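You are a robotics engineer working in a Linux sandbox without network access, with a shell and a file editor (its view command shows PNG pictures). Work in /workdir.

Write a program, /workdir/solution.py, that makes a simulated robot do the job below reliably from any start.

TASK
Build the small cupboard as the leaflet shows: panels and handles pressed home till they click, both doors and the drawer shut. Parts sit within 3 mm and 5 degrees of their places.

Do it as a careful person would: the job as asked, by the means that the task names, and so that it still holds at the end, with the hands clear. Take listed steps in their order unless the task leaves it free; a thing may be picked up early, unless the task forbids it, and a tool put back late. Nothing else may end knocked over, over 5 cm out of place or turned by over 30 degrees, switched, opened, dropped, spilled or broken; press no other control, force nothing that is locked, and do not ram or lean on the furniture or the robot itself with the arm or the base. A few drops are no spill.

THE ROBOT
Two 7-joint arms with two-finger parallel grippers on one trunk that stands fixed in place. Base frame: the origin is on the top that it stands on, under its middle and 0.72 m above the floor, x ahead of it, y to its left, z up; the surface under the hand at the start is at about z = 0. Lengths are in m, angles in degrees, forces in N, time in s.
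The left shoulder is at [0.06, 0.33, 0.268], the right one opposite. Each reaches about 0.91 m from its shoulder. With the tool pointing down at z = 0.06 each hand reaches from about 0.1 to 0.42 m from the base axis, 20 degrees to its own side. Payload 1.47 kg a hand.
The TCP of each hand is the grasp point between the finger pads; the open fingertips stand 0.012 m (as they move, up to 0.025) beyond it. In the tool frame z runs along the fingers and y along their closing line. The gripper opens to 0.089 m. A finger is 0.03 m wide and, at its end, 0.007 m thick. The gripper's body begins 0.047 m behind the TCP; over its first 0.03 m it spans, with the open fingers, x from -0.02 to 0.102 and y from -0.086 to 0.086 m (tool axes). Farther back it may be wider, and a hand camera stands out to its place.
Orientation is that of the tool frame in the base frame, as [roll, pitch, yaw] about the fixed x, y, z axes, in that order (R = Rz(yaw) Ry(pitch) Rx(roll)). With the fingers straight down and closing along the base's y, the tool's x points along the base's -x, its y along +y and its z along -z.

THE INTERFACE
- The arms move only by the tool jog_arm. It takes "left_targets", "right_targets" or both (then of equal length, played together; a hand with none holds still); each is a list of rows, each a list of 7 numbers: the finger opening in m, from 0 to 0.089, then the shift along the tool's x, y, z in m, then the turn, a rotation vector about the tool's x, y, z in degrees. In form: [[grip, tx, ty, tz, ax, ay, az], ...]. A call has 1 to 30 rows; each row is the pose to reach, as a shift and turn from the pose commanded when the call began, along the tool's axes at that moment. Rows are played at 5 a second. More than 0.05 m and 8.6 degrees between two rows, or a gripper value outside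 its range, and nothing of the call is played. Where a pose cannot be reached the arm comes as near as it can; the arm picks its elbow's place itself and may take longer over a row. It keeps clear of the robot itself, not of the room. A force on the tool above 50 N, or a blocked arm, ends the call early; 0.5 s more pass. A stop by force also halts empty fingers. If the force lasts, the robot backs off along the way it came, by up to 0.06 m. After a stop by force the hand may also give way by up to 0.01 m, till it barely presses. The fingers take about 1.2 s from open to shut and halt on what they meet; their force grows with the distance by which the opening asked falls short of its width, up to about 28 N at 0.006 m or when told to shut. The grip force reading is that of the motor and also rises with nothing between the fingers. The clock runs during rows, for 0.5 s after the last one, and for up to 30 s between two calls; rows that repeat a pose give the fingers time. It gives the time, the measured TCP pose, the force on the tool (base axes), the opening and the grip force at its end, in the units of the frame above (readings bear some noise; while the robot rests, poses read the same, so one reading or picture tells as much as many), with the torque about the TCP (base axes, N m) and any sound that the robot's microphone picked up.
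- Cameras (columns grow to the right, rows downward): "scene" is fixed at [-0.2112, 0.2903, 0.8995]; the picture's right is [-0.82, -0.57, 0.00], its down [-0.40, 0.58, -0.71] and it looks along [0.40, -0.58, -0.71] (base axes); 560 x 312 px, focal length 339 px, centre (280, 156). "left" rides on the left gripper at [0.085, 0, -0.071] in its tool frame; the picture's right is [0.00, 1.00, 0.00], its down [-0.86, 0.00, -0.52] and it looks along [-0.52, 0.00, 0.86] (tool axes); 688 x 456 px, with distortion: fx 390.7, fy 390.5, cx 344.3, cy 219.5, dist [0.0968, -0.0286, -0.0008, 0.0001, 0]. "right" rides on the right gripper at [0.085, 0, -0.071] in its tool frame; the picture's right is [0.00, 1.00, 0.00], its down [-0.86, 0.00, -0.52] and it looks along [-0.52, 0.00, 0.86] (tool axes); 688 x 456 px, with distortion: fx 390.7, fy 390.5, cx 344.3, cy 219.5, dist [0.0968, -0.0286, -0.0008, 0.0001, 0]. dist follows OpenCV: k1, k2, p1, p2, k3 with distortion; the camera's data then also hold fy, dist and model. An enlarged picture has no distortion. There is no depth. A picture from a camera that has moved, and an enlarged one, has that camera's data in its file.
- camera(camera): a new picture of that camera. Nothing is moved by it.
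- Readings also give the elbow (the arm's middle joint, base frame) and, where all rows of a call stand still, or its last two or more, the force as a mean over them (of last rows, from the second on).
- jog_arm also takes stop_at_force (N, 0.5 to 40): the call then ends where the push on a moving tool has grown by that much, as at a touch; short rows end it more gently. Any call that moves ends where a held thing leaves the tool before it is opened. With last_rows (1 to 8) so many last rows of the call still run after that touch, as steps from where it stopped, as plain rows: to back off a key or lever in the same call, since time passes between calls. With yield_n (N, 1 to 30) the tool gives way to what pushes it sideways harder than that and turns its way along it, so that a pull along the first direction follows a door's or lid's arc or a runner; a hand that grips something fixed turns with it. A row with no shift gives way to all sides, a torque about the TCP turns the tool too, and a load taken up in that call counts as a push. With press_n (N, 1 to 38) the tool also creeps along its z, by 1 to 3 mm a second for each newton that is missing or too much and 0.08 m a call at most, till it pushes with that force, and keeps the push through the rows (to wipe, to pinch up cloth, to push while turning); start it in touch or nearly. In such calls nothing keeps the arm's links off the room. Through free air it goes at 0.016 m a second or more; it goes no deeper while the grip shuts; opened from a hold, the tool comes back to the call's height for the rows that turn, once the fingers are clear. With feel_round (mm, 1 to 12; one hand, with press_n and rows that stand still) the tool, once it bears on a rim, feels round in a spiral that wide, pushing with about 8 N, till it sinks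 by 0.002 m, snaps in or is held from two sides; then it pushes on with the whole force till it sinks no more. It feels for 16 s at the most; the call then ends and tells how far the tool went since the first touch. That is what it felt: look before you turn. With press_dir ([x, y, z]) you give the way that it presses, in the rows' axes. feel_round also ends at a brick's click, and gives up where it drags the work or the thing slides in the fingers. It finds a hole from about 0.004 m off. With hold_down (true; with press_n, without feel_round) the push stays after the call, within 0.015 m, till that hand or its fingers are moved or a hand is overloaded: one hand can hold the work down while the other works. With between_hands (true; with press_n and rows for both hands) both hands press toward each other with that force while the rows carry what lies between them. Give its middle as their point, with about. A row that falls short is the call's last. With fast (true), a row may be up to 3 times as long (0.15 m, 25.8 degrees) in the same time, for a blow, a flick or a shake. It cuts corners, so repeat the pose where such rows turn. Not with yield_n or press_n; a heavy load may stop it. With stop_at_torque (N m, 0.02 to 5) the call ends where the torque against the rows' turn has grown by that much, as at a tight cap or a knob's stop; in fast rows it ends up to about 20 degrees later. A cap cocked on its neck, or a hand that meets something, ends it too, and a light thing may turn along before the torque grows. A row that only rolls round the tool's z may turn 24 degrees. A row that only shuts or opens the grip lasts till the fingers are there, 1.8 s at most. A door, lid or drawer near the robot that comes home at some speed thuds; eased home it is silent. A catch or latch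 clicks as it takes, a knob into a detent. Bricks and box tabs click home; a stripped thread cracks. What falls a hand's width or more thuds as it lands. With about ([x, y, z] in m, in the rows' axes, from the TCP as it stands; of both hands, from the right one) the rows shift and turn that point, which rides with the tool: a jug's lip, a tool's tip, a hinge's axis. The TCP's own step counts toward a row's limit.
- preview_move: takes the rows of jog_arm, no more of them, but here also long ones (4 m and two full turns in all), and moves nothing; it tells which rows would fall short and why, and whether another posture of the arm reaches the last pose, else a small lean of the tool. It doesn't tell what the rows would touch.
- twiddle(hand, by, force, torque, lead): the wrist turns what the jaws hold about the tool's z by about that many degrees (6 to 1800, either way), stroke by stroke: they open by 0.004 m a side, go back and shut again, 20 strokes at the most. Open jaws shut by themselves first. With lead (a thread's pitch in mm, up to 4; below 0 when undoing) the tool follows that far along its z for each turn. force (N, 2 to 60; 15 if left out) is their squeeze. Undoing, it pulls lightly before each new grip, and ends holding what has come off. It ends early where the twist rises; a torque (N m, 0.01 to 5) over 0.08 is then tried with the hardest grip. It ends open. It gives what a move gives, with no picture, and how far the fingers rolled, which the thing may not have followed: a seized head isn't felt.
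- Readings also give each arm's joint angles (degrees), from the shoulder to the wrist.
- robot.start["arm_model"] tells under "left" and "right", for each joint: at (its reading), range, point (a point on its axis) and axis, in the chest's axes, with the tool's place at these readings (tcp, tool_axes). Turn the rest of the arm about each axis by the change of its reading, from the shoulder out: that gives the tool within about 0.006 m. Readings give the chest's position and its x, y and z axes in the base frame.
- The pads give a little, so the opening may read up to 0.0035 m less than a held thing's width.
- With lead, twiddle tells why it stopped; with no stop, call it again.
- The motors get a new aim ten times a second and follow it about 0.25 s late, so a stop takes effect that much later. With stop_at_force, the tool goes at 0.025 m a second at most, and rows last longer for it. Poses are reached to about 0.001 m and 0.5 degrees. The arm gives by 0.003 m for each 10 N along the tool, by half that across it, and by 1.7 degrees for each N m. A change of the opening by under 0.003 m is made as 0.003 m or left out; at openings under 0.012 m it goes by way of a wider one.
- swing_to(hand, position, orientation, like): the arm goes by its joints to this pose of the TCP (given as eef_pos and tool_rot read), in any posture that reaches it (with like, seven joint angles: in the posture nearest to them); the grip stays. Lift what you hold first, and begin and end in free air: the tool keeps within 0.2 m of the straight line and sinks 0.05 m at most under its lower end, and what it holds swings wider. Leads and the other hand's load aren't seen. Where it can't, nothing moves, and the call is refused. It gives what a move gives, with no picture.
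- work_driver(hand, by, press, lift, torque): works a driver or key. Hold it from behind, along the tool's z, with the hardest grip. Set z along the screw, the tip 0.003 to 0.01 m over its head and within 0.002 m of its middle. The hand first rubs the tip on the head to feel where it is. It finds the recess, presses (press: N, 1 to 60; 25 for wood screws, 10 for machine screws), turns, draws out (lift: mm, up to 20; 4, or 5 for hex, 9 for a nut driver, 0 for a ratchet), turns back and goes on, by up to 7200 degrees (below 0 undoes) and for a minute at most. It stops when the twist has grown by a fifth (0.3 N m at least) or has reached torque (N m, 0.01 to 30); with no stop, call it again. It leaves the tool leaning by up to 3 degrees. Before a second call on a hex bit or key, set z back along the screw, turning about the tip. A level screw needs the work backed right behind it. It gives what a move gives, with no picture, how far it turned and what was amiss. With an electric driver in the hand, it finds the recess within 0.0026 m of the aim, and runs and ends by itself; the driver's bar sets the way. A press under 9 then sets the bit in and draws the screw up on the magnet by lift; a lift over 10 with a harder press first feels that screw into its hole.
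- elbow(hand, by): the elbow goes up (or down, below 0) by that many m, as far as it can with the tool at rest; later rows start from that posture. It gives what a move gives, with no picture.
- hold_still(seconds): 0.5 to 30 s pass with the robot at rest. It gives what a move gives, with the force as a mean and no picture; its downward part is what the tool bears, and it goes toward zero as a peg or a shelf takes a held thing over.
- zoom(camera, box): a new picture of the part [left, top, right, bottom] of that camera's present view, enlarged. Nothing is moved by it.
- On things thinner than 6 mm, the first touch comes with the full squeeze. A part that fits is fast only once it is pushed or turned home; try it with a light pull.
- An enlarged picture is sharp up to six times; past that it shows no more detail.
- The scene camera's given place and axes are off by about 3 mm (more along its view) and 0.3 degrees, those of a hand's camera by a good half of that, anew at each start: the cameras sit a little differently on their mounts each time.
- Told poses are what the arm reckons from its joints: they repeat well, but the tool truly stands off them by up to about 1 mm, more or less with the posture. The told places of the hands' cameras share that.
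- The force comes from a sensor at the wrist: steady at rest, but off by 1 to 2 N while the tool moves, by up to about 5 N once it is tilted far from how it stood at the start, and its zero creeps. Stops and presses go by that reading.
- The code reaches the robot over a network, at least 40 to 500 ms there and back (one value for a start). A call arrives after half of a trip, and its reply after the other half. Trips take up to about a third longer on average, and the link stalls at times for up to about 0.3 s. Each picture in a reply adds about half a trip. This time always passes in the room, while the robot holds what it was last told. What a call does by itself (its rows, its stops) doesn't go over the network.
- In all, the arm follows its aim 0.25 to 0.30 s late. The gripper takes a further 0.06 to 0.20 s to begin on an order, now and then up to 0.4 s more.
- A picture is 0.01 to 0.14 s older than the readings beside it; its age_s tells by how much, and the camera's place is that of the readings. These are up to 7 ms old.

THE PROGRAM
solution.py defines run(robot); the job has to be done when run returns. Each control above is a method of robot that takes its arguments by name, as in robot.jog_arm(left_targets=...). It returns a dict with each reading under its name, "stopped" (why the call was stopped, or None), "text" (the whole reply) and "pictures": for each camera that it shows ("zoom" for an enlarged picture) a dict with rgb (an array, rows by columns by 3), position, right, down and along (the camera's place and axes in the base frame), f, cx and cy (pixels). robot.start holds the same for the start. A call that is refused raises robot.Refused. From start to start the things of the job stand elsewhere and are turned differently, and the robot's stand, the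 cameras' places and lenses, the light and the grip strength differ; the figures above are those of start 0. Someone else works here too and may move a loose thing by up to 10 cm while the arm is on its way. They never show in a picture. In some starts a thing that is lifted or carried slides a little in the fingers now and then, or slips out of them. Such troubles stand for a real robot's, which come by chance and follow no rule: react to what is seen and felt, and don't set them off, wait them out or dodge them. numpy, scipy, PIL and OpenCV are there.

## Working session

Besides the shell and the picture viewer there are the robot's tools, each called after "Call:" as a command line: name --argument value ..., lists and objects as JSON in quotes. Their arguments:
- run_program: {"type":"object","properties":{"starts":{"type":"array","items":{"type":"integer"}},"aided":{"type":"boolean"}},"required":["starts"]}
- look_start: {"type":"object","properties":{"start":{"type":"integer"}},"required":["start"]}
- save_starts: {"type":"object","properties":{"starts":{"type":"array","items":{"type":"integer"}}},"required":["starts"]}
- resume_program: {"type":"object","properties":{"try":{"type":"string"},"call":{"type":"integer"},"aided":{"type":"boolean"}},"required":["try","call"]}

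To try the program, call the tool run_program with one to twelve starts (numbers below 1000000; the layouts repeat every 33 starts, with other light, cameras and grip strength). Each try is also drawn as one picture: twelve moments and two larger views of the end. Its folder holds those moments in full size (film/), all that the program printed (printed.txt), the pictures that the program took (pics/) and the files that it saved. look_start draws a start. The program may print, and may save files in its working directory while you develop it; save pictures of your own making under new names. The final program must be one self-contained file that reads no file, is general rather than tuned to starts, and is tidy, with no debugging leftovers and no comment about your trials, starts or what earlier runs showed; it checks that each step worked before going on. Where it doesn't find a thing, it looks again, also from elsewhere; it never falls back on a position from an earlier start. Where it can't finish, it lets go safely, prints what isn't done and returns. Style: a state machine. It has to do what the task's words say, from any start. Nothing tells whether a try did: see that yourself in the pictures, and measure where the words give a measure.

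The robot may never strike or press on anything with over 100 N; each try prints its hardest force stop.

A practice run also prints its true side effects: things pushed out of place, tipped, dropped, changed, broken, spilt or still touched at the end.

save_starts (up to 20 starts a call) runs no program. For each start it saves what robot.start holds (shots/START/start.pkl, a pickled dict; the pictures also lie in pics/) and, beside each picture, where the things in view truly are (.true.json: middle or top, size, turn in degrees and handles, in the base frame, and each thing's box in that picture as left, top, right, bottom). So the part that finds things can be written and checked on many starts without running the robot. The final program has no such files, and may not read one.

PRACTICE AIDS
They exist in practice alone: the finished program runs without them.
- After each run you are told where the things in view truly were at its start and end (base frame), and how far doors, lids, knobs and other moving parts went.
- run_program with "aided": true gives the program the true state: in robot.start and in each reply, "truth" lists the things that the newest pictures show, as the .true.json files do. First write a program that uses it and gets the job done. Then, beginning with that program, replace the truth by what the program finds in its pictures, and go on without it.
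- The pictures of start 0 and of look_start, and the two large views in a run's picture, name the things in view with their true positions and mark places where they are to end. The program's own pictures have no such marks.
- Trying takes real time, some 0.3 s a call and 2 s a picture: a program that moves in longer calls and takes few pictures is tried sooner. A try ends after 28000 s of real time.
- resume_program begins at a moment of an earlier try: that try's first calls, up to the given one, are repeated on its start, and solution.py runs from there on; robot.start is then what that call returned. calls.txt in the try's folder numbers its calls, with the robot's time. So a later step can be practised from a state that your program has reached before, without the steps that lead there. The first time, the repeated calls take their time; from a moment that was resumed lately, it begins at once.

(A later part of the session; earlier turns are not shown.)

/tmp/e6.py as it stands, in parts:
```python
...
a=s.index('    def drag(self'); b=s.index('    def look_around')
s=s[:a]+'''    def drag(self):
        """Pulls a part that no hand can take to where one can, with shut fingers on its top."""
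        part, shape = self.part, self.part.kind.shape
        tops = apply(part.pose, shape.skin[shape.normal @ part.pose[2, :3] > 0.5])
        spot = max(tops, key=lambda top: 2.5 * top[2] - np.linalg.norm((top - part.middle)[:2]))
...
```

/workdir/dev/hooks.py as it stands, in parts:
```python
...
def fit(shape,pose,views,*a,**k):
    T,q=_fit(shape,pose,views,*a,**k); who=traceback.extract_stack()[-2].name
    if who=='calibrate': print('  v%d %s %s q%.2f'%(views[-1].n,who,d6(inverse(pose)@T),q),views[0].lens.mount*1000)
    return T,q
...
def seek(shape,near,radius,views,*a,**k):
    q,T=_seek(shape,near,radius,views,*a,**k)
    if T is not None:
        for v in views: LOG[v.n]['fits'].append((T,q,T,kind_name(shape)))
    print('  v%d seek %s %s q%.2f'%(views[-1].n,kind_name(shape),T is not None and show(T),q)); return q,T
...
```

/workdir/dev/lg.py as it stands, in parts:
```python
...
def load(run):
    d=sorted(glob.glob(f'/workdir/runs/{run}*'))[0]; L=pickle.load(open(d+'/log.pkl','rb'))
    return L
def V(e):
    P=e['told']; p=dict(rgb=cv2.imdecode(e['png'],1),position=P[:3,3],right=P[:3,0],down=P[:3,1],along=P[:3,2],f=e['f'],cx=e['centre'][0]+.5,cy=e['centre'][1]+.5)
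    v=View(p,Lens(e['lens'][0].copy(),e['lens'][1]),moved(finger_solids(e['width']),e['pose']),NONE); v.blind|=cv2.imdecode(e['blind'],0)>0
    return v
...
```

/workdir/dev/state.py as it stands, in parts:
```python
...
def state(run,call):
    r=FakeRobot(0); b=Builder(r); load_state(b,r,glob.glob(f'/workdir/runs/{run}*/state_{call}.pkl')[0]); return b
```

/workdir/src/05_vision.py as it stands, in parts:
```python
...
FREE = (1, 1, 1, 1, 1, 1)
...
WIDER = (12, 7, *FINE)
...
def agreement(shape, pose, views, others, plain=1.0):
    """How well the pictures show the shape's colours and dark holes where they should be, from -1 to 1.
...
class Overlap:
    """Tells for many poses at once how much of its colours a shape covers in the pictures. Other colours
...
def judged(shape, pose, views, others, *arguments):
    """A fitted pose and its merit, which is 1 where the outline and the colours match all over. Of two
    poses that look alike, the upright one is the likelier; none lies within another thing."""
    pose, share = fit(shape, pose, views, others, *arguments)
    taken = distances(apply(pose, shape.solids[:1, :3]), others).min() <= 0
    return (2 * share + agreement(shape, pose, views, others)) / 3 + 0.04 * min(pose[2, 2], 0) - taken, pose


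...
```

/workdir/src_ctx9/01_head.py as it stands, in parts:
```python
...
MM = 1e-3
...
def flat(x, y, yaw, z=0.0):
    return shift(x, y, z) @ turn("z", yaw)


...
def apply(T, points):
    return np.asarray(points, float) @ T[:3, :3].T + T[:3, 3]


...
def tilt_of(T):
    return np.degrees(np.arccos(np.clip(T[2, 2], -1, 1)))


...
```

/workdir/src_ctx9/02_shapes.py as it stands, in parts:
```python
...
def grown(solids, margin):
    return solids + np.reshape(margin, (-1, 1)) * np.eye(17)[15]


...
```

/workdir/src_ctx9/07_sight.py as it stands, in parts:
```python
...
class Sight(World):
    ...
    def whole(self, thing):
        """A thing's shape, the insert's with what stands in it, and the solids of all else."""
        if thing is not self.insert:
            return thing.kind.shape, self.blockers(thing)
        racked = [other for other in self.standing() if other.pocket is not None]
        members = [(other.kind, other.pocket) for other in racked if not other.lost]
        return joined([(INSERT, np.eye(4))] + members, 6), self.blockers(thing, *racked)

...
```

```bash
cd /workdir; cat dev/hooks.py; cat dev/state.py dev/t37.py dev/t38.py dev/s.sh dev/mk.sh dev/sub.py
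```

```text
# ======== dev hooks
import pickle, time, sys, traceback
np.set_printoptions(precision=1,suppress=True,linewidth=200)
LOG=[]; CLOCK=[0]; TRUTH=[None]; VERB=[1]
def show(T): return '%.1f %.1f %.1f y%.1f t%.1f'%(*(T[:3,3]*1000),yaw_of(T),tilt_of(T))
def d6(T): return '%s %s'%(T[:3,3]*1000,np.degrees(rotation_vector(T)))
class Spy:
    def __init__(s,r): s.r=r; s.start=r.start; s.Refused=r.Refused; s.n=0; s.last={}
    def __getattr__(s,name):
        def f(**k):
            try: x=getattr(s.r,name)(**k)
            except s.r.Refused as e: print('   REFUSED',name,str(e)[:100],np.int32(k.get('like',0)),np.int32(s.last.get(k.get('hand','left')+'_joint angles',0)),[f.name for f in traceback.extract_stack()][-9:-4]); raise
            s.n+=1; CLOCK[0]=x.get('clock',CLOCK[0]); CLOCK[1:]=[s.n]
            if 'left_joint angles' in x: s.last=x
            if x.get('truth'): TRUTH[0]=x['truth']
            return x
        return f
_call=Arm._call
def call(s,control,**k):
    n=len(s.heard)
    try: _call(s,control,**k)
    finally:
        st=[f.name for f in traceback.extract_stack()]; who=[n for n in st if n in('press','lower','fit_clip','slide_drawer','press_home','shut','put_down','sound','drag','upend')]
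        new=len(s.heard)>n
        if who and ('press' in who or who[-1] in('fit_clip','slide_drawer','upend','drag') or 'feel' in st or 'nudge' in st) or s.stopped or new:
            print('   #%d %s %s z%.1f F%s w%.1f %s %s'%(CLOCK[1],s.side[0],who[-1] if who else st[-4],s.pose[2,3]*1000,s.force,s.width*1000,(s.stopped or '').replace('stopped in row','row').replace(' (%s hand)'%s.side,'').split('changed by as')[0].replace('the force on the tool ','F')[:70],s.heard[n:] or ''),*(['T',s.torque*100,s.pose[:2,3]*1000] if 'nudge' in st else []))
Arm._call=call
_view=World.view
def view(s,arm,points=None):
    v=_view(s,arm,points); v.n=len(LOG); who=[f.name for f in traceback.extract_stack()][-4:-1]
    LOG.append(dict(n=v.n,call=CLOCK[1],who=who,side=arm.side,pose=arm.pose,width=arm.width,png=cv2.imencode('.png',v.rgb)[1],told=v.told,f=v.focal,centre=v.centre,blind=cv2.imencode('.png',np.uint8(v.blind))[1],lens=(arm.lens.mount.copy(),arm.lens.balance),truth=TRUTH[0],
        load=arm.load and (arm.load.thing.kind.name,arm.load.seat),things=[(t.kind.name,t.pose) for t in s.standing()],members=[('plinth',np.eye(4))]+[(d.kind.name,d.seat) for d in s.done],fits=[]))
    return v
World.view=view
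_fit=fit
def fit(shape,pose,views,*a,**k):
    T,q=_fit(shape,pose,views,*a,**k); who=traceback.extract_stack()[-2].name
    if who=='calibrate': print('  v%d %s %s q%.2f'%(views[-1].n,who,d6(inverse(pose)@T),q),views[0].lens.mount*1000)
    return T,q
def kind_name(shape): return next((k.name for k in globals().values() if isinstance(k,Kind) and k.shape is shape),'insert' if len(set(shape.colour))>1 and 'grey' in shape.colour else 'cupboard')
_locate=locate
def locate(shape,pose,views,*a,**k):
    q,T=_locate(shape,pose,views,*a,**k); who=traceback.extract_stack()[-2].name
    for v in views: LOG[v.n]['fits'].append((T,q,pose,kind_name(shape)))
    if who!='observe': print('  v%d %s %s %s q%.2f'%(views[-1].n,who,kind_name(shape),d6(inverse(pose)@T),q))
    return q,T
_seek=seek
def seek(shape,near,radius,views,*a,**k):
    q,T=_seek(shape,near,radius,views,*a,**k)
    if T is not None:
        for v in views: LOG[v.n]['fits'].append((T,q,T,kind_name(shape)))
    print('  v%d seek %s %s q%.2f'%(views[-1].n,kind_name(shape),T is not None and show(T),q)); return q,T
_lying=lying
def lying(kind,near,views,*a):
    q,T=_lying(kind,near,views,*a)
    for v in views: LOG[v.n]['fits'].append((T,q,T,kind.name))
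    print('  v%d lying %s %s q%.2f'%(views[-1].n,kind.name,show(T),q)); return q,T
def against_truth(s,thing,T):
    key={'cupboard':'plinth','left door':'pink','right door':'pink'}.get(thing.kind.name,thing.kind.name)
    c=apply(T,[0,0,0] if thing is s.cupboard else thing.kind.shape.middle); tt=min([t for t in TRUTH[0] or [] if key in t['name']],key=lambda t:np.linalg.norm(c-t['centre']),default=None)
    return '' if tt is None else 'err %s %.1f'%((T[:3,:3].T@(c-tt['centre']))[:2]*1000,(yaw_of(T)-tt['yaw']+45)%90-45)+(' tilt %.0f/%.0f'%(tilt_of(T),tt['tilt']) if tt['tilt']>3 else '')
_observe=Sight.observe
def observe(s,thing,arm,*a):
    old=thing.pose; r=_observe(s,thing,arm,*a); T,q,*_=LOG[-1]['fits'][-1]
    print('  v%d %s observe %s %s q%.2f %s %s'%(len(LOG)-1,arm.side[0],thing.kind.name,d6(inverse(old)@T),q,against_truth(s,thing,T),'' if r else 'NOT SEEN')); return r
Sight.observe=observe
_confirm=Sight.confirm
def confirm(s,thing,*a):
    r=_confirm(s,thing,*a); print('  confirm',thing.kind.name,r,show(thing.pose),thing.pocket is not None,against_truth(s,thing,thing.pose)); return r
Sight.confirm=confirm
_cand=Sight.candidates
def candidates(s,kinds,views,*a,**k):
    r=_cand(s,kinds,views,*a,**k); print('  v%d cand'%views[-1].n,' | '.join('%.2f %s %.0f,%.0f,%.0f'%(m,t.kind.name[:6],*t.pose[:2,3]*1000,yaw_of(t.pose))+('t%.0f'%tilt_of(t.pose) if tilt_of(t.pose)>1 else '') for m,t in r[:5])); return r
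Sight.candidates=candidates
_plan=Planner.plan
def plan(s,thing,step):
    m=_plan(s,thing,step)
    if m is None: print('#%d t%.0f NOPLAN here %d'%(CLOCK[1],CLOCK[0],len(s.holds(thing,thing.pose)))); return
    print('#%d t%.0f PLAN %s %s g%d cost %.1f final %s q %s -> %s'%(CLOCK[1],CLOCK[0],m.thing.kind.name,m.arm.side,[g is m.grasp for g in m.thing.kind.grasps].index(True),m.cost,m.final,np.int32(m.taking),np.int32(m.putting)),*(['THEN g%d'%[g is m.then.grasp for g in m.thing.kind.grasps].index(True)] if m.then else [])); return m
Planner.plan=plan
_height=Arm.height
_sound=Hands.sound
def sound(s,arm,ledge):
    old=arm.load.seat; _sound(s,arm,ledge); print('      sounded %.1f applied %.1f'%(SOUND[0]*1000,gap(old,arm.load.seat)[0]*1000))
Hands.sound=sound
SOUND=[0]
_feel=Arm.feel
def feel(s,*a,**k):
    r=_feel(s,*a,**k); f=sys._getframe(1)
    if f.f_code.co_name=='lower': print('      h%.1f (%.1f %.1f)'%(s.height(f.f_locals['goal'])*1000,f.f_locals['x'],f.f_locals['y']))
    if f.f_code.co_name=='sound': SOUND[0]=s.height(f.f_locals['ledge'])
    return r
Arm.feel=feel
_run=run
def run(robot):
    t=time.time(); c=time.process_time(); real=sys.stdout; sys.stdout=open('out.txt','w',buffering=1)
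    try: _run(Spy(robot))
    except Exception: traceback.print_exc(file=sys.stdout)
    finally:
        pickle.dump(LOG,open('log.pkl','wb')); print('END calls',CLOCK[1],'clock %.0f real %.0f cpu %.0f views %d'%(CLOCK[0],time.time()-t,time.process_time()-c,len(LOG)))
        sys.stdout=real; L=open('out.txt').read().splitlines(); print('in',sum(' is in.' in l for l in L),'troubles',sum('Trouble' in l for l in L),L[-2][:90],L[-1][4:])
# ---- checkpoints for resume_program
import io, os
def _ids():
    g={'K'+k.name:k for k in globals().values() if isinstance(k,Kind)}
    g.update({'P%d'%i:p for i,(k,p) in enumerate(POCKETS)}); return g
def save_state(b):
    ids={id(v):k for k,v in _ids().items()}
    class P(pickle.Pickler):
        def persistent_id(s,o):
            if isinstance(o,Spy): return 'robot'
            if isinstance(o,Kind): return 'Kplinth' if o.name=='cupboard' else 'K'+o.name
            if isinstance(o,Step): return 'step'
            if isinstance(o,Counter): return 'counter'
            return ids.get(id(o))
        def reducer_override(s,o):
            if type(o).__name__ in('Thing','Arm','Lens','Load','Grasp','Move'): return dict,(),None,None,iter([('_cls',type(o).__name__),*o.__dict__.items()])
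            return NotImplemented
    d={k:v for k,v in b.__dict__.items() if k not in('move','parked','done','meeting','failures','part')}; d['_arm']=b.move and b.move.arm.side; d['_n']=len(b.steps); d['_parked']=[b.parked[a] for a in b.arms]
    P(open('state_%d.pkl'%CLOCK[1],'wb')).dump(d)
def load_state(b,robot,path):
    ids=_ids(); ids['robot']=robot; ids['step']=None; ids['counter']=Counter()
    class U(pickle.Unpickler):
        def persistent_load(s,k): return ids[k]
    memo={}
    def conv(o):
        if id(o) in memo: return memo[id(o)]
        if isinstance(o,dict) and '_cls' in o:
            r=memo[id(o)]=object.__new__(globals()[o['_cls']]); r.__dict__.update({k:conv(v) for k,v in o.items() if k!='_cls'}); return r
        if isinstance(o,(list,tuple)): return type(o)(conv(x) for x in o)
        return o
    raw=U(open(path,'rb')).load(); d={k:conv(v) for k,v in raw.items()}
    n=d.pop('_n'); d.pop('_parked'); side=d.pop('_arm',None); k=len(b.steps)-n; d['done'],d['steps']=b.steps[:k],b.steps[k:]; d['troubles']=Counter(); d['surveyed']=True
    fresh=b.arms; parked=[b.parked[a] for a in fresh]; b.__dict__.update(d); b.parked=dict(zip(b.arms,parked))
    for a,f in zip(b.arms,fresh): a.__dict__={**f.__dict__,**a.__dict__,'heard':''}
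    b.move=Move(None,getattr(b,side or 'left'),None,None,None,None,0)
    if b.done: b.cupboard.kind=assembly(b.done)
_choose=Builder.choose
def choose(s):
    if s.surveyed and not any(a.load for a in s.arms): save_state(s)
    return _choose(s)
Builder.choose=choose
RESUME=None
_init=Builder.__init__
def init(s,robot):
    if not RESUME: return _init(s,robot)
    now=robot.start; robot.start=pickle.load(open('/workdir/shots/0/start.pkl','rb')); _init(s,robot); robot.start=now
    load_state(s,robot,RESUME); robot.n=int(RESUME.split('_')[-1][:-4]); CLOCK[1:]=[robot.n]
Builder.__init__=init
_check=Builder.check
def check(s):
    name=s.done[-1].kind.name; r=_check(s); T=TRUTH[0] or []
    p=[t for t in T if 'plinth' in t['name']]
    if p:
        P=flat(*p[0]['centre'][:2],p[0]['yaw']); print('   truth: cup',(s.cupboard.pose-P)[:2,3]*1000,'%.1f'%wrap(yaw_of(s.cupboard.pose)-yaw_of(P)),'|',' | '.join('%s %s y%d t%d'%(t['name'].replace('small ','').replace('cupboard ','')[:9],apply(inverse(P),t['centre'])*1000,wrap(t['yaw']-p[0]['yaw']),t['tilt']) for t in T if np.linalg.norm(np.subtract(t['centre'],p[0]['centre'])[:2])<.11 and (name.replace('left ','').replace('right ','') in t['name'] or 'pink' in t['name'] and abs(wrap(t['yaw']-p[0]['yaw']))>1)))
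    if len(s.done)>=STOP.get(START(),STOP.get(0,99)): return None
    return r
Builder.check=check
# ---- injected faults: FAULTS[start or 0][number of done steps] = ('drop', share) | ('slide', x, z, angle) | ('cup', x, y, yaw)
FAULTS={}; STOP={}
def START(): return int(os.getcwd().split('start')[-1]) if 'start' in os.getcwd() else FAULTS.get('start',0)
def fault(s,kind):
    F=FAULTS.get(START(),FAULTS.get(0,{})); f=F.get(len(s.done))
    if f and f[0]==kind: print('FAULT',f); return F.pop(len(s.done))[1:]
_take=Hands.take
def take(s,m):
    if m.final and (f:=fault(s,'slide')):
        off=mm(f[0],0,-f[1])@turn('y',f[2]); real=m.grasp; m.grasp=replace(real,tool=real.tool@off); _take(s,m); m.grasp=real; m.arm.load.seat=off@m.arm.load.seat
    else: _take(s,m)
Hands.take=take
_bring=Builder.bring
def bring(s):
    arm=s.move.arm
    if f:=fault(s,'drop'):
        goal=arm.holding(s.seat(s.step.way[0])); t=arm.load.thing; P=frame(arm.aim[:3,3]+f[0]*(goal-arm.aim)[:3,3],arm.aim[:3,:3])@turn('z',f[2] if len(f)>2 else 0); P[2,3]+=f[1]-lowest(moved(arm.hand(),P))
        while clearance(moved(arm.hand(),P),s.obstacles(arm,planning=True))<.03 and P[2,3]<.5: P[2,3]+=.01
        if not s.follow(arm,[P],arm.hand(),s.obstacles(arm,planning=True)): P=goal
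        s.travel(arm,P); arm.load=None; arm.grip(.05); arm.grip(0); t.lost=True; raise Trouble('dropped on purpose')
    if f:=fault(s,'cup'): s.cupboard.pose=s.cupboard.pose@flat(f[0]*MM,f[1]*MM,f[2])
    return _bring(s)
Builder.bring=bring
exec(open('/workdir/dev/lg.py').read().split("if __name__")[0])
import io,os,traceback
H=open('/workdir/dev/hooks.py').read()
class Spy: pass
exec(H[H.index('def _ids'):H.index('_choose=')])
def state(run,call):
    r=FakeRobot(0); b=Builder(r); load_state(b,r,glob.glob(f'/workdir/runs/{run}*/state_{call}.pkl')[0]); return b
# t37.py RUN CALL : why does the plan fail?
exec(open('/workdir/dev/state.py').read())
b=state(sys.argv[1],sys.argv[2]); th=min([t for t in b.things if t.kind is b.step.kind],key=lambda t:t.pocket is not None); G=th.kind.grasps
print(th.kind.name,th.pose[:3,3],tilt_of(th.pose))
f=lambda h:[(a.side[0],G.index(g),round(float(c),1)) for (a,g),(c,q) in h.items()]
print('here',f(b.holds(th,th.pose)))
ob=b.obstacles(b.left,[th],planning=True)
print([(i,int(1000*clearance(moved(hand_solids(g.opening),[th.pose@g.tool,th.pose@g.tool@mm(z=-25)]),ob))) for i,g in enumerate(G) if (th.pose@g.tool)[2,2]<-.3])
t=time.time()
try: m=b.plan(th,b.step); print(m.arm.side,G.index(m.grasp) if m.thing is th else 'cup',m.then and G.index(m.then.grasp),m.cost,m.final)
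except Trouble as e: print(e)
print(time.time()-t)
# t38.py RUN CALL : rescue offers
exec(open('/workdir/dev/state.py').read())
t=time.time()
for k in (TALL_BACK,TALL_SIDE,LOW_SIDE,LEFT_DOOR,SHELF,TOP,CLIP,HANDLE,DRAWER): print(k.name,len(spare_grasps(k)),'%.1f'%(time.time()-t),end='; ')
for run,call in zip(sys.argv[1::2],sys.argv[2::2]):
    b=state(run,call); part=min([t for t in b.things if t.kind is b.step.kind],key=lambda t:t.pocket is not None); t=time.time()
    down=[g for g in spare_grasps(part.kind) if (part.pose@g.tool)[2,2]<0]; H=b.holds(part,part.pose,among=down); others=b.blockers(part)
    O=[(c-0.5*(r:=clearance(moved(hand_solids(g.opening),part.pose@g.tool@BACKING),others,.006))/MM,r*1000,a.side,np.int32(g.tool[:3,3]*1000),np.round((part.pose@g.tool)[:3,2],1)) for (a,g),(c,q) in H.items()]
    print('\n',len(down),len(H),'%.1fs'%(time.time()-t)); [print(o) for o in sorted(O,key=by_merit)[:4]]
#!/bin/bash
# s.sh RUN : short story of the troubles in a run
f=$(ls -d /workdir/runs/$1*)/out.txt
grep -E 'FAULT|Trouble|^  confirm|PLAN|is in\.|drag|REFUSED|applied [1-9]|Traceback|Error|NOT SEEN' $f | sed -E 's/^#([0-9]+) t[0-9]+ PLAN .* (l|r)[a-z]+ g([0-9]+) cost ([0-9.]+) final (.).*\] ?(THEN )?(g[0-9]+)?$/\2\3=\7\5/; s/=T/F/; s/=F/>/; s/^The (.*) is in\./[\1]/; s/Trouble: (the )?/!/; s/ of the fingers//; s/dropped on purpose.//; s/^  confirm [a-z ]+(True|False) ([-0-9]+)\.. ([-0-9]+)\.. ([-0-9]+)\.. y\S+ t([0-9]+)\.. \S+/@\1(\2,\3,\4 t\5)/; s/.*sounded .* applied/slid/; s/.*observe (.*) \[.*\] \[.*q(\S+) .*NOT SEEN/?\2/; s/^ +#([0-9]+) . drag z([0-9.]+) F(\[.*\]).*/drag\2\3/' | uniq | tr -s ' ' | tr '\n' ' ' | sed -E 's/\] ([lr][0-9]+F )*\[/, /g' | fold -w 4000; echo
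#!/bin/bash
# mk.sh : dev build ; mk.sh final : clean build ; mk.sh RUNPREFIX CALL : dev build that resumes from runs/RUN*/state_CALL.pkl
cd /workdir
if [ "$1" = final ]; then cat src/0*.py > solution.py; else cat src/0*.py dev/hooks.py > solution.py
if [ -n "$2" ]; then echo "RESUME='$(ls /workdir/runs/$1*/state_$2.pkl)'" >> solution.py; tail -1 solution.py; fi; fi
python -m py_compile solution.py && rm -rf __pycache__ && wc -l solution.py
def sub(f,a,b,c=1):
    f='/workdir/'+f; s=open(f).read(); assert s.count(a)>=1,(f,a); assert c!=1 or s.count(a)==1,('several',f,a); open(f,'w').write(s.replace(a,b))
```

```bash
cd /workdir; for s in 276 284; do echo "== $s"; dev/s.sh 036_start$s; done; tail -30 runs/036_start276/out.txt | cut -c1-200
```

```text
== 276
l3F FAULT ('drop', 0.98, 0.15, 21) !tall back slipped out. @True(496,258,28 t45) err [-0.4 4.1] -0.2 tilt 46/41 #93 t204 NOPLAN here 0 !tall back lay so badly that it had to be laid out anew. @True(160,95,6 t88) err [-0.7 0.4] -0.1 tilt 89/89 r33=g0F slid 2.3 [tall back] l3F !tall side has to be taken in another way. #203 t446 NOPLAN here 0 !no hand can bring the tall side to its seat. #203 t446 NOPLAN here 0 !no hand can bring the tall side to its seat. #203 t446 NOPLAN here 0 !no hand can bring the tall side to its seat. 
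== 284
l3F FAULT ('drop', 0.18, 0.15, -25) ! @True(458,-318,5 t90) err [-0.6 0. ] 0.2 tilt 90/90 r27=g0F [tall back] l3F !tall side has to be taken in another way. #143 t335 NOPLAN here 0 !no hand can bring the tall side to its seat. #143 t335 NOPLAN here 0 !no hand can bring the tall side to its seat. #143 t335 NOPLAN here 0 !no hand can bring the tall side to its seat. 
   #162 l sound z116.3 F[ 0.  -0.7 -1. ] w9.9  
      sounded -3.9 applied 0.0
   #167 l lower z107.0 F[ 0.4 -0.7 -1.1] w9.9  
      h-5.2 (0.0 0.0)
  v37 r observe tall back [ 1.7  0.3 11.5] [-0.   0.6 -0. ] q0.94 err [-0.8  0.6] 0.0 
  v38 l observe plinth [-0. -0.  0.] [ 0.  0. -0.] q0.94 err [-0.4  0.3] 0.2 
   #184 l sound z114.2 F[ 0.  -0.7 -1.1] w9.9  
   #185 l sound z111.0 F[ 0.4 -0.6  0.3] w9.9 row 5: F 
      sounded 2.3 applied 2.3
   #189 l lower z104.1 F[ 0.  -0.4  0.9] w9.9 row 10: F 
      h1.1 (0.0 0.0)
   #190 l press z103.5 F[ 0.  -0.9  5. ] w9.9  
   #191 l press z102.6 F[ 0.5 -2.3  9. ] w9.9  snap
   #192 l press z103.5 F[-0.3 -0.8 -3.5] w9.9  
The tall back is in.
  v39 l observe cupboard [-1.1  0.4  0. ] [ 0.  0. -0.] q0.87 err [-0.4 -0.3] 0.2 
   truth: cup [0.5 0.3] 0.2 | tall back [-0.7 52.  72. ] y0 t0
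#198 t433 PLAN tall side left g3 cost 0.1 final True q [ 19   1   0 137   0  41 -57] -> [ 53  18   0 113   0  48 -39]
  v40 l observe insert [-0.1 -1.2  0. ] [ 0.   0.  -0.1] q0.74 err [-0.5  0.3] 0.1 
#200 t439 PLAN tall side left g3 cost 0.1 final True q [ 19   1   0 137   0  41 -57] -> [ 53  18   0 113   0  48 -39]
  v41 l observe tall side [ 0.6 -3.4  0. ] [11.6  0.   0.1] q1.00 err [ 0.6 -2.5] 0.1 tilt 12/14 
Trouble: the tall side has to be taken in another way.
#203 t446 NOPLAN here 0
Trouble: no hand can bring the tall side to its seat.
#203 t446 NOPLAN here 0
Trouble: no hand can bring the tall side to its seat.
#203 t446 NOPLAN here 0
Trouble: no hand can bring the tall side to its seat.
Not done: tall side, tall side, left door, right door, door handle, door handle, shelf, low back, low side, low side, top, carrying handle, drawer
END calls 206 clock 457 real 732 cpu 64 views 42
```

```bash
cd /workdir; cat dev/f.py; cat dev/faults.py; cat dev/lg.py | head -40; tail -32 runs/036_start284/out.txt | cut -c1-200
```

```text
# f.py RUN cols scale idx.. : pictures with the best recorded fit drawn
exec(open('/workdir/dev/lg.py').read().split("if __name__")[0])
L=load(sys.argv[1]); ims=[]; idx=[int(a) for a in sys.argv[4:]]
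for i in idx:
    e=L[abs(i)]; v=V(e); im=v.rgb[:,:,::-1].copy()
    if e['fits'] and i>0:
        for name in {f[3] for f in e['fits']}:
            T,q,P,_=max([f for f in e['fits'] if f[3]==name],key=lambda f:f[1])
            draw(v,joined(cup(e)[1]) if name=='cupboard' else KINDS[name].shape,T,im=im,colour=(0,0,255) if name!='cupboard' else (255,128,0))
    ims.append(im)
sheet(ims,int(sys.argv[2]),float(sys.argv[3]),labels=['%d %s'%(i,L[abs(i)]['who'][-1]) for i in idx])
# faults.py seed ndrops nslides start.. : prints a FAULTS line
import sys,numpy as np
r=np.random.default_rng(int(sys.argv[1])); F={}
for s in map(int,sys.argv[4:]):
    ks=r.permutation(14); n,m=int(sys.argv[2]),int(sys.argv[3])
    F[s]={int(k):('drop',round(r.uniform(.15,1.0),2),.15,int(r.uniform(-40,40))) for k in ks[:n]}
    for k in ks[n:n+m]:
        deep={5:4,6:4,7:2,11:3,12:3,13:5}.get(int(k),18)
        F[s][int(k)]=('slide',round(r.uniform(-3,3),1),round(r.uniform(.3,1)*deep,1),round(r.uniform(-3,3),1))
print('FAULTS=%r'%F)
exec(open('/workdir/dev/dv.py').read())
KINDS={k.name:k for k in list(globals().values()) if isinstance(k,Kind)}
def d6(T): return '%s %s'%(T[:3,3]*1000,np.degrees(rotation_vector(T)))
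def load(run):
    d=sorted(glob.glob(f'/workdir/runs/{run}*'))[0]; L=pickle.load(open(d+'/log.pkl','rb'))
    return L
def V(e):
    P=e['told']; p=dict(rgb=cv2.imdecode(e['png'],1),position=P[:3,3],right=P[:3,0],down=P[:3,1],along=P[:3,2],f=e['f'],cx=e['centre'][0]+.5,cy=e['centre'][1]+.5)
    v=View(p,Lens(e['lens'][0].copy(),e['lens'][1]),moved(finger_solids(e['width']),e['pose']),NONE); v.blind|=cv2.imdecode(e['blind'],0)>0
    return v
def cup(e):
    return next(T for n,T in e['things'] if n in('cupboard','plinth')), [(KINDS[n],T) for n,T in e['members']]
def pic(e,over=True):
    v=V(e); im=v.rgb[:,:,::-1].copy()
    if over:
        for n,T in e['things']:
            sh=joined(cup(e)[1]) if n=='cupboard' else KINDS[n].shape
            if n not in('leaflet','insert'): draw(v,sh,T,im=im,colour=(255,128,0))
        if e['load']: draw(v,joined([(KINDS[n],T) for n,T in e['members']]) if e['load'][0]=='cupboard' else KINDS[e['load'][0]].shape,e['pose']@e['load'][1],im=im)
    return im
if __name__=='__main__' and len(sys.argv)>2:
    L=load(sys.argv[1]); idx=[int(a) for a in sys.argv[4:]]
    sheet([pic(L[abs(i)],i>=0) for i in idx],int(sys.argv[2]),float(sys.argv[3]),labels=['%d %s'%(i,L[abs(i)]['who'][-1]) for i in idx])
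  v24 seek tall back 458.1 -318.8 4.8 y80.2 t89.9 q0.96
  v24 lying tall back 458.1 -318.9 5.0 y80.2 t90.0 q0.96
  confirm tall back True 458.1 -318.9 5.0 y80.2 t90.0 False err [-0.6  0. ] 0.2 tilt 90/90
#87 t200 PLAN tall back right g27 cost 8.2 final False q [ -6   6   0 149   0  24   3] -> [ 39 -36   0 156  16  19 -56] THEN g0
  v25 l observe plinth [-0.1  0.3  0. ] [ 0.  0. -0.] q0.95 err [ 0.4 -0.9] 0.3 
#94 t225 PLAN tall back right g27 cost 8.0 final False q [ -6   6   0 149   0  24   3] -> [ 39 -36   0 156  16  19 -56] THEN g0
  v26 r observe tall back [0.9 0.  0.5] [ 0. -0. -0.] q0.98 err [0.2 0. ] 0.2 tilt 90/90 
  v27 l observe tall back [ 0.2  0.7 -1.6] [1.4 0.  0. ] q0.99 err [0.2 0.2] -0.3 tilt 59/58 
   #125 l sound z126.3 F[ 0.3  0.9 -1.3] w9.9  
   #126 l sound z118.8 F[0.2 0.9 0.2] w9.9 row 6: F 
      sounded -1.8 applied 0.0
   #130 l lower z112.1 F[ 0.1  0.8 -0.1] w9.9 row 10: F 
      h-0.5 (0.0 0.0)
   #131 l press z111.9 F[0.1 1.9 5.5] w9.9  
   #132 l press z111.1 F[ 1.1  0.  10.2] w9.9  snap
   #133 l press z111.5 F[ 0.1  1.2 -2.9] w9.9  
The tall back is in.
  v28 l observe cupboard [1.2 0.2 0. ] [ 0.   0.  -0.1] q0.95 err [1.  0.1] 0.2 
   truth: cup [ 0.8 -0.5] 0.2 | tall back [-0.2 52.6 72. ] y-180 t0
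#138 t321 PLAN tall side left g3 cost 0.1 final True q [ 45  21   0 109   0  48 -42] -> [ 70  24   0 103   0  51 -58]
  v29 l observe insert [-0.1 -0.   0. ] [0. 0. 0.] q0.72 err [0.7 1.1] -0.1 
#140 t326 PLAN tall side left g3 cost 0.1 final True q [ 45  21   0 109   0  48 -42] -> [ 70  24   0 103   0  51 -58]
  v30 l observe tall side [-0.2 -2.6  0. ] [11.9  0.   0. ] q1.00 err [ 0.9 -2. ] -0.1 tilt 12/14 
Trouble: the tall side has to be taken in another way.
#143 t335 NOPLAN here 0
Trouble: no hand can bring the tall side to its seat.
#143 t335 NOPLAN here 0
Trouble: no hand can bring the tall side to its seat.
#143 t335 NOPLAN here 0
Trouble: no hand can bring the tall side to its seat.
Not done: tall side, tall side, left door, right door, door handle, door handle, shelf, low back, low side, low side, top, carrying handle, drawer
END calls 146 clock 348 real 577 cpu 54 views 31
```

```bash
cd /workdir; for s in 267 269 277 280 285 288; do echo "== $s"; dev/s.sh 036_start$s | cut -c1-3000; done
```

```text
== 267
r5> r0F [tall back, tall side, tall side, left door, right door] r6F FAULT ('drop', 0.93, 0.15, -36) ! @True(294,-362,33 t100) err [ 4.1 -5.5] 1.0 tilt 100/180 #261 t541 NOPLAN here 0 !no hand can bring the door handle to its seat. #261 t541 NOPLAN here 0 !no hand can bring the door handle to its seat. #261 t541 NOPLAN here 0 !no hand can bring the door handle to its seat. 
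== 269
l3F FAULT ('slide', 1.8, 17.5, -2.1) slid 19.6 [tall back, tall side, tall side, left door] l3F FAULT ('slide', -1.3, 8.1, 0.8) slid 8.8 [right door] l6F FAULT ('drop', 0.76, 0.15, 26) ! @True(195,-349,18 t180) err [0.4 1.7] 0.6 r59> r62> ?-0.37 !door handle is not where it was. @False(549,-448,19 t139) err [-1.8 0.3] -1.1 @True(60,-79,19 t139) err [0.8 0.3] 0.1 tilt 140/139 l27> !left arm finds no free way. l27> !left arm finds no free way. l27> !left arm finds no free way. l27> !left arm finds no free way. l27> !left arm finds no free way. l27> !left arm finds no free way. l27> !left arm finds no free way. l27> !left arm finds no free way. #371 t830 NOPLAN here 0 drag48.9[-0.3 0.5 -1. ] drag199.3[-0.2 0.4 -1. ] drag166.6[-0.2 0.5 -0.8] drag326.2[-0.1 1. -0.8] drag272.2[-0.3 -0.1 -0.5] drag391.9[-0.2 -0.8 0. ] drag725.8[-0.4 -1. 0. ] drag693.0[-0.3 -0.9 0.4] drag483.0[-0.3 0. -0.4] drag260.2[-0.4 -0.1 0. ] drag59.5[-0.3 -0.1 0.2] drag59.8[-0.3 -0. 0.1] drag48.8[-0.5 -0.3 0.3] drag48.6[-0.4 1.6 4.4] drag46.6[-0.3 0.1 0.1] drag67.1[-0.3 0. -0.1] !door handle lay where no hand could take it. @False(112,-165,82 t48) err [123.3 -45.6] -13.4 tilt 48/180 @True(69,-63,18 t180) err [0.7 0.3] 0.5 tilt 180/180 #452 t1029 NOPLAN here 0 drag293.0[-0.2 0.1 0. ] drag293.6[-0.3 0. 0. ] drag404.2[-0.3 0. -0.5] drag54.5[-0.2 0. -0.1] drag54.5[-0.2 0.1 -0.2] drag54.5[-0.3 -0.1 -0.2] drag42.6[-0.3 -0.1 0.1] drag42.1[-1.1 0.7 4.2] drag40.0[-0.2 0.2 -0.1] drag60.4[-0.2 -0.1 -0.1] !door handle lay where no hand could take it. 
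== 277
l0F [tall back] l0F FAULT ('drop', 0.28, 0.15, 37) ! @True(413,208,8 t82) err [ 0.5 -0.6] -26.7 tilt 83/83 r35=g3F slid 4.5 [tall side, tall side] l0F FAULT ('slide', -1.6, 16.0, -0.7) slid 15.8 [left door, right door, door handle] l11> l0F FAULT ('drop', 0.49, 0.15, -16) ! @True(303,378,23 t89) err [-0. -0.7] -6.0 tilt 90/90 #372 t752 NOPLAN here 0 !no hand can bring the door handle to its seat. #372 t752 NOPLAN here 0 !no hand can bring the door handle to its seat. #372 t752 NOPLAN here 0 !no hand can bring the door handle to its seat. 
== 280
l3> l3F FAULT ('drop', 0.79, 0.15, -11) ! @True(304,-160,53 t90) err [1.8 0.4] 0.4 tilt 90/90 l7F [tall back] l3> l3F FAULT ('slide', -0.3, 8.0, 2.4) slid 2.1 [tall side, tall side] l3F FAULT ('slide', 2.8, 9.0, 1.5) slid 1.7 [left door, right door, door handle, door handle] r0F FAULT ('drop', 0.7, 0.15, -9) ! @True(277,-431,30 t180) err [0.4 1.2] 0.3 tilt 180/180 #512 t1063 NOPLAN here 0 !shelf lay upside down. @True(256,-300,60 t90) err [ 0.5 -0. ] 0.3 tilt 90/90 r1F !shelf slipped out. @True(344,-358,7 t4) err [ 0.9 -0. ] 0.7 tilt 5/5 r3F [shelf, low back, low side, low side, top] r12> r0F FAULT ('drop', 0.47, 0.15, 0) ! @False(599,888,0 t0) err [ 629.5 -710.1] 1.7 tilt 0/90 @False(573,847,7 t51) err [186.2 587.4] -34.2 tilt 52/90 @False(535,859,10 t98) err [-258.3 144.2] -26.9 tilt 98/90 @False(531,928,20 t48) err [-386.9 -601.9] -18.6 tilt 48/90 @False(535,843,18 t34) err [-338.1 -649.6] -18.9 tilt 34/90 @False(533,861,10 t98) err [-340.1 140.3] -21.2 tilt 98/90 !carrying handle is not to be found. @True(288,-24,33 t89) err [0.4 0.1] 0.3 tilt 89/90 #970 t2032 NOPLAN here 0 !carrying handle lay so badly that it had to be laid out anew. @True(500,188,10 t98) err [-0.9 0. ] 0.0 tilt 98/97 r15> r3F [carrying handle] r0F FAULT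 ('drop', 0.16, 0.15, 0) ! @True(607,-537,10 t71) err [ 2.2 -0.2] 0.6 tilt 71/111 r11> !fingers missed the drawer. r21> ?0.26 !drawer is not where it was. @True(597,-540,7 t65) err [1.1 0.1] 0.7 tilt 65/117 r16> r3F ?-0.33 !drawer is not where it was. @True(342,-184,82 t86) err [-94.2 52.4] -42.1 tilt 86/122 ?-0.09 ?-0.15 ?0.21 !cupboard is not where it was. @False(324,-187,0 t0) err [4.9 0.9] 31.8 @False(328,-194,0 t0) err [6.8 9.3] 18.8 !cupboard is not to be found. @False(323,-192,0 t0) err [5.4 8.8] -11.8 @False(328,-191,0 t0) err [-0.1 8.8] -11.8 !cupboard is not to be found. 
== 285
r0F [tall back] r0F slid 6.6 [tall side] l3F FAULT ('drop', 0.37, 0.15, -16) ! @True(371,245,32 t90) err [0.6 0. ] -2.9 tilt 90/90 r30=g0F [tall side] l3F FAULT ('slide', 0.6, 5.8, -0.4) slid 6.2 [left door] l3F ?0.53 !right door is not where it was. @True(312,250,0 t0) err [-1.2 0. ] 0.0 @True(310,184,19 t18) err [-1.2 -0.3] 0.0 tilt 18/18 r0F slid 15.9 [right door, door handle] r5F  REFUSED swing_to it found no way there; nothing moved [ 39 -29 -10 146 53 20 24,  24 -31 -20 148 107 -20 -7, 'run', 'bring', 'bring', 'travel', '<genexpr>'] slid 2.5 [door handle] r0F slid 3.0 [shelf] r0F FAULT ('drop', 0.66, 0.15, -19) ! @True(207,69,4 t84) err [1.6 0.7] -0.1 tilt 85/85 #491 t911 NOPLAN here 0 !low back lay so badly that it had to be laid out anew. @True(1,188,5 t90) err [0.2 0. ] 0.2 tilt 90/90 r26=g19F !right arm finds no free way. r27=g19F !right arm finds no free way. r26=g19F !right arm finds no free way. r27=g19F !right arm finds no free way. r26=g19F !right arm finds no free way. r27=g19F !right arm finds no free way. r26=g19F !right arm finds no free way. r27=g19F !right arm finds no free way. r26=g19F !right arm finds no free way. r27=g19F !right arm finds no free way. 
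== 288
l3F FAULT ('drop', 0.85, 0.15, -35) ! @True(210,208,44 t93) err [-0.5 -0.1] -0.4 tilt 93/93 r32=g0F [tall back, tall side, tall side, left door, right door] l16> l0F [door handle, door handle] l3F FAULT ('drop', 0.54, 0.15, 30) ! @True(172,10,64 t151) err [ 42.8 132.8] -7.5 tilt 151/4 !right door stands ajar. [right door] #393 t799 NOPLAN here 0 !no hand can bring the shelf to its seat. #393 t799 NOPLAN here 0 !no hand can bring the shelf to its seat. #393 t799 NOPLAN here 0 !no hand can bring the shelf to its seat. 
```

```bash
cd /workdir; python dev/t38.py 036_start276 203 036_start284 143 2>&1 | tail -14
```

```text
tall back 940 1.1; tall side 716 1.9; low side 660 2.8; left door 710 3.7; shelf 1072 4.9; top 1072 6.2; door handle 170 6.7; carrying handle 340 7.2; drawer 690 8.7; 
 332 252 2.5s
(np.float64(1.0683389714286697), 6.0, 'left', array([ 37,   0, 106], dtype=int32), array([ 0.,  0., -1.]))
(np.float64(1.0704994240164085), 6.0, 'left', array([ 22,   0, 106], dtype=int32), array([ 0.,  0., -1.]))
(np.float64(1.0727133885918363), 6.0, 'left', array([  7,   0, 106], dtype=int32), array([ 0.,  0., -1.]))
(np.float64(1.0749852186143363), 6.0, 'left', array([ -7,   0, 106], dtype=int32), array([ 0.,  0., -1.]))

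 332 322 2.8s
(np.float64(1.0425537353364538), 6.0, 'right', array([-37,   0, 106], dtype=int32), array([ 0.,  0., -1.]))
(np.float64(1.0436002042194934), 6.0, 'right', array([-22,   0, 106], dtype=int32), array([ 0.,  0., -1.]))
(np.float64(1.0446860115570447), 6.0, 'right', array([ -7,   0, 106], dtype=int32), array([ 0.,  0., -1.]))
(np.float64(1.0458181790438363), 6.0, 'right', array([  7,   0, 106], dtype=int32), array([ 0.,  0., -1.]))
```

```bash
cd /workdir; grep -n "FAULT" runs/036_start288/out.txt | tail -1; awk '/FAULT .*0.54/,0' runs/036_start288/out.txt | cut -c1-220 | head -50; ls runs/036_start288 runs/036_start288/film
```

```text
145:FAULT ('drop', 0.54, 0.15, 30)
FAULT ('drop', 0.54, 0.15, 30)
Trouble: dropped on purpose.
  v50 pinpoint shelf [ -15.9   38.6 -114.3] [ -7.1  -5.4 -37.3] q0.28
  v50 seek shelf 162.2 20.6 82.9 y-162.1 t144.9 q0.63
  v53 pinpoint shelf [ -6.6 -20.3   7.6] [6.8 3.6 5.1] q0.72
  v53 seek shelf 161.4 27.5 64.2 y-162.4 t135.4 q0.70
  v53 lying shelf 164.1 11.6 60.0 y12.1 t90.0 q0.59
  confirm shelf True 172.2 10.9 64.9 y-164.5 t151.2 False err [ 42.8 132.8] -7.5 tilt 151/4
  v54 l observe cupboard [0.3 0.3 0. ] [0.  0.  0.1] q0.70 err [-0.9 -0.2] -0.4 
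  v54 check cupboard [-0.2  0.3  0. ] [0.  0.  0.2] q0.80
  v54 check cupboard [ 0.1 -1.  -0.2] [0.  0.  2.4] q0.84
Trouble: the right door stands ajar.
   #382 l shut z82.2 F[-0.3 -0.4  0.4] w0.0   T [ 4. -5. -4.] [212.8 -71.2]
   #383 l shut z81.9 F[-0.1 -0.4  0.3] w0.0   T [ 6. -4. -3.] [211.1 -66.7]
   #384 l shut z82.0 F[-0.3 -0.4  0.4] w0.0   T [ 4. -5. -4.] [210.1 -65.5]
   #385 l shut z82.0 F[ 0.2 -0.2  0.4] w0.0   T [ 0.  1. -1.] [210.6 -63.1]
   #386 l shut z82.2 F[-0.2  0.   0.3] w0.0   T [-2. -5. -3.] [209.6 -62.4]
   #387 l shut z82.0 F[-0.1 -0.3  0.3] w0.0   T [ 2. -2. -4.] [209.  -60.7]
The right door is in.
  v55 l observe cupboard [-0.5  0.3  0. ] [ 0.  0. -0.] q0.80 err [-1.4  0.1] -0.4 
  v55 check cupboard [-0.2  0.1  0. ] [0.  0.  0.1] q0.83
  v55 check cupboard [-0.1  0.3 -0.2] [ 0.   0.  -0.3] q0.87
   truth: cup [-1.3 -0.3] -0.4 | left pink [-43.6 -53.1  71. ] y0 t0 | right pin [ 41.5 -53.4  71. ] y-1 t0 | door hand [-27.1 -60.6 112. ] y0 t0 | door hand [ 25.4 -60.8 112. ] y-1 t0
#393 t799 NOPLAN here 0
Trouble: no hand can bring the shelf to its seat.
#393 t799 NOPLAN here 0
Trouble: no hand can bring the shelf to its seat.
#393 t799 NOPLAN here 0
Trouble: no hand can bring the shelf to its seat.
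Not done: shelf, low back, low side, low side, top, carrying handle, drawer
END calls 397 clock 825 real 1347 cpu 119 views 56
runs/036_start288:
calls.txt
film
film.png
log.pkl
out.txt
pics
printed.txt
solution.py
state_138.pkl
state_142.pkl
state_145.pkl
state_170.pkl
state_174.pkl
state_198.pkl
state_201.pkl
state_222.pkl
state_226.pkl
state_247.pkl
state_251.pkl
state_270.pkl
state_298.pkl
state_301.pkl
state_310.pkl
state_336.pkl
state_339.pkl
state_34.pkl
state_348.pkl
state_361.pkl
state_375.pkl
state_377.pkl
state_388.pkl
state_393.pkl
state_60.pkl
state_72.pkl
state_88.pkl
state_91.pkl

runs/036_start288/film:
00_0s.png
01_24s.png
02_86s.png
03_111s.png
04_142s.png
05_190s.png
06_272s.png
07_338s.png
08_423s.png
09_527s.png
10_723s.png
11_825s.png
```

```bash
cd /workdir; python dev/f.py 036_start288 3 0.6 48 49 50 51 52 53
```

```text
(no output)
```

View /workdir/dev/m.png

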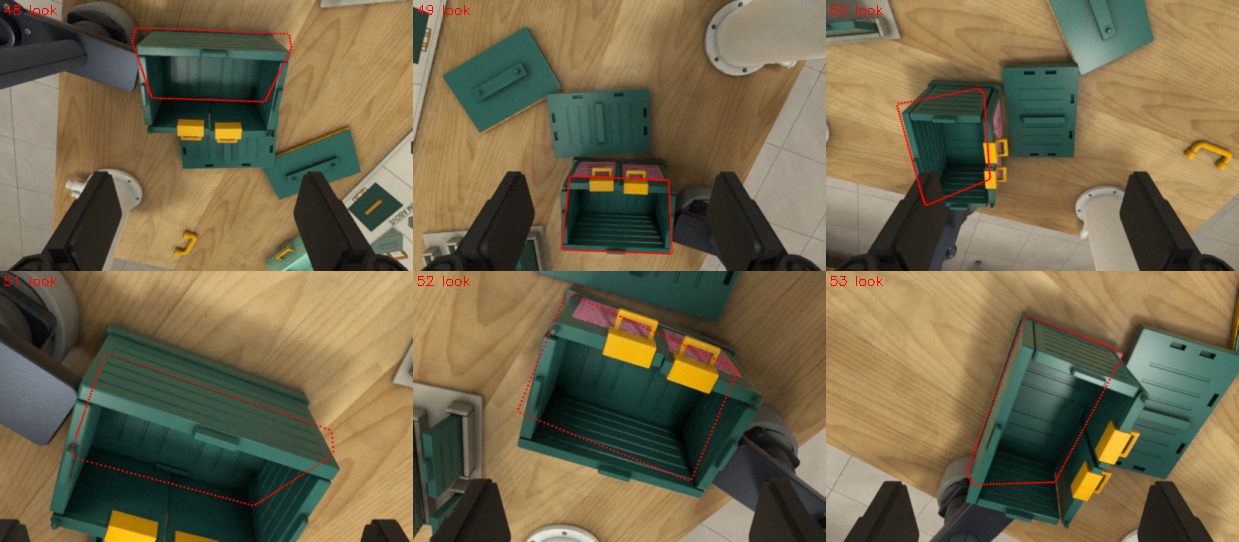

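```bash
cd /workdir; cat > dev/t45.py <<'E'
exec(open('/workdir/dev/state.py').read())
b=state('036_start288',361); L=load('036_start288'); th=[t for t in b.things if t.lost][0]
print([(t.kind.name,np.int32(t.middle*1000),t.lost) for t in b.things])
views=[V(L[i]) for i in (48,49,50)]; shape,others=b.whole(th)
tt=[t for t in L[49]['truth'] if 'shelf' in t['name']][0]; print(tt)
ov=Overlap(shape,views,grown(others,3*MM))
for yaw in (0,180):
    T=flat(*tt['centre'][:2],tt['yaw']+yaw,0.003)
    print('true',ov(T[None]),judged(shape,T,views,others,FREE,None,WIDER[1:])[0],fit(shape,T,views,others,FREE,None,WIDER[1:])[1])
for f in L[50]['fits']: print(f[1],ov(f[0][None]),fit(shape,f[0],views,others,FREE)[1],agreement(shape,f[0],views,others))
_hunt=hunt
def hunt(*a,**k):
    r=_hunt(*a,**k); print('hunt',np.int32(apply(r[0],shape.middle)*1000),int(tilt_of(r[0])),a[2](np.array(r[:1]))); return r
print(seek(shape,L[50]['fits'][0][2][:3,3],.25,views,others)[0], L[50]['fits'][0][2][:3,3])
E
python dev/t45.py
```

```text
[('leaflet', array([619, -22, 131], dtype=int32), False), ('insert', array([353, 315,  13], dtype=int32), False), ('low back', array([303, 292,  43], dtype=int32), False), ('low side', array([227, 326,  43], dtype=int32), False), ('low side', array([279, 213,  43], dtype=int32), False), ('drawer', array([ 569, -390,   27], dtype=int32), False), ('carrying handle', array([ 269, -458,    7], dtype=int32), False), ('cupboard', array([169,   2,  65], dtype=int32), False), ('shelf', array([ 203, -101,  174], dtype=int32), True), ('top', array([ 433, -111,   16], dtype=int32), False)]
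{'name': 'small cupboard shelf', 'centre': [0.244, -0.104, 0.022], 'size': [0.18, 0.12, 0.03], 'yaw': -157.0, 'tilt': 4, 'foot_top_z': [0.0, 0.044]}
true [0.78] 0.8899912218717976 0.8477653631284916
true [0.76] 0.7339490873349157 0.7544117647058823
0.27909202965157703 [0.69] 0.8517482517482518 0.20717763607146808
0.6258240128068 [0.09] 0.5024390243902439 0.940813422203064
hunt [ 237 -103   -5] 170 [0.8]
hunt [ 237 -103   -5] 169 [0.81]
0.8918505681758795 [ 0.2  -0.1   0.12]
```

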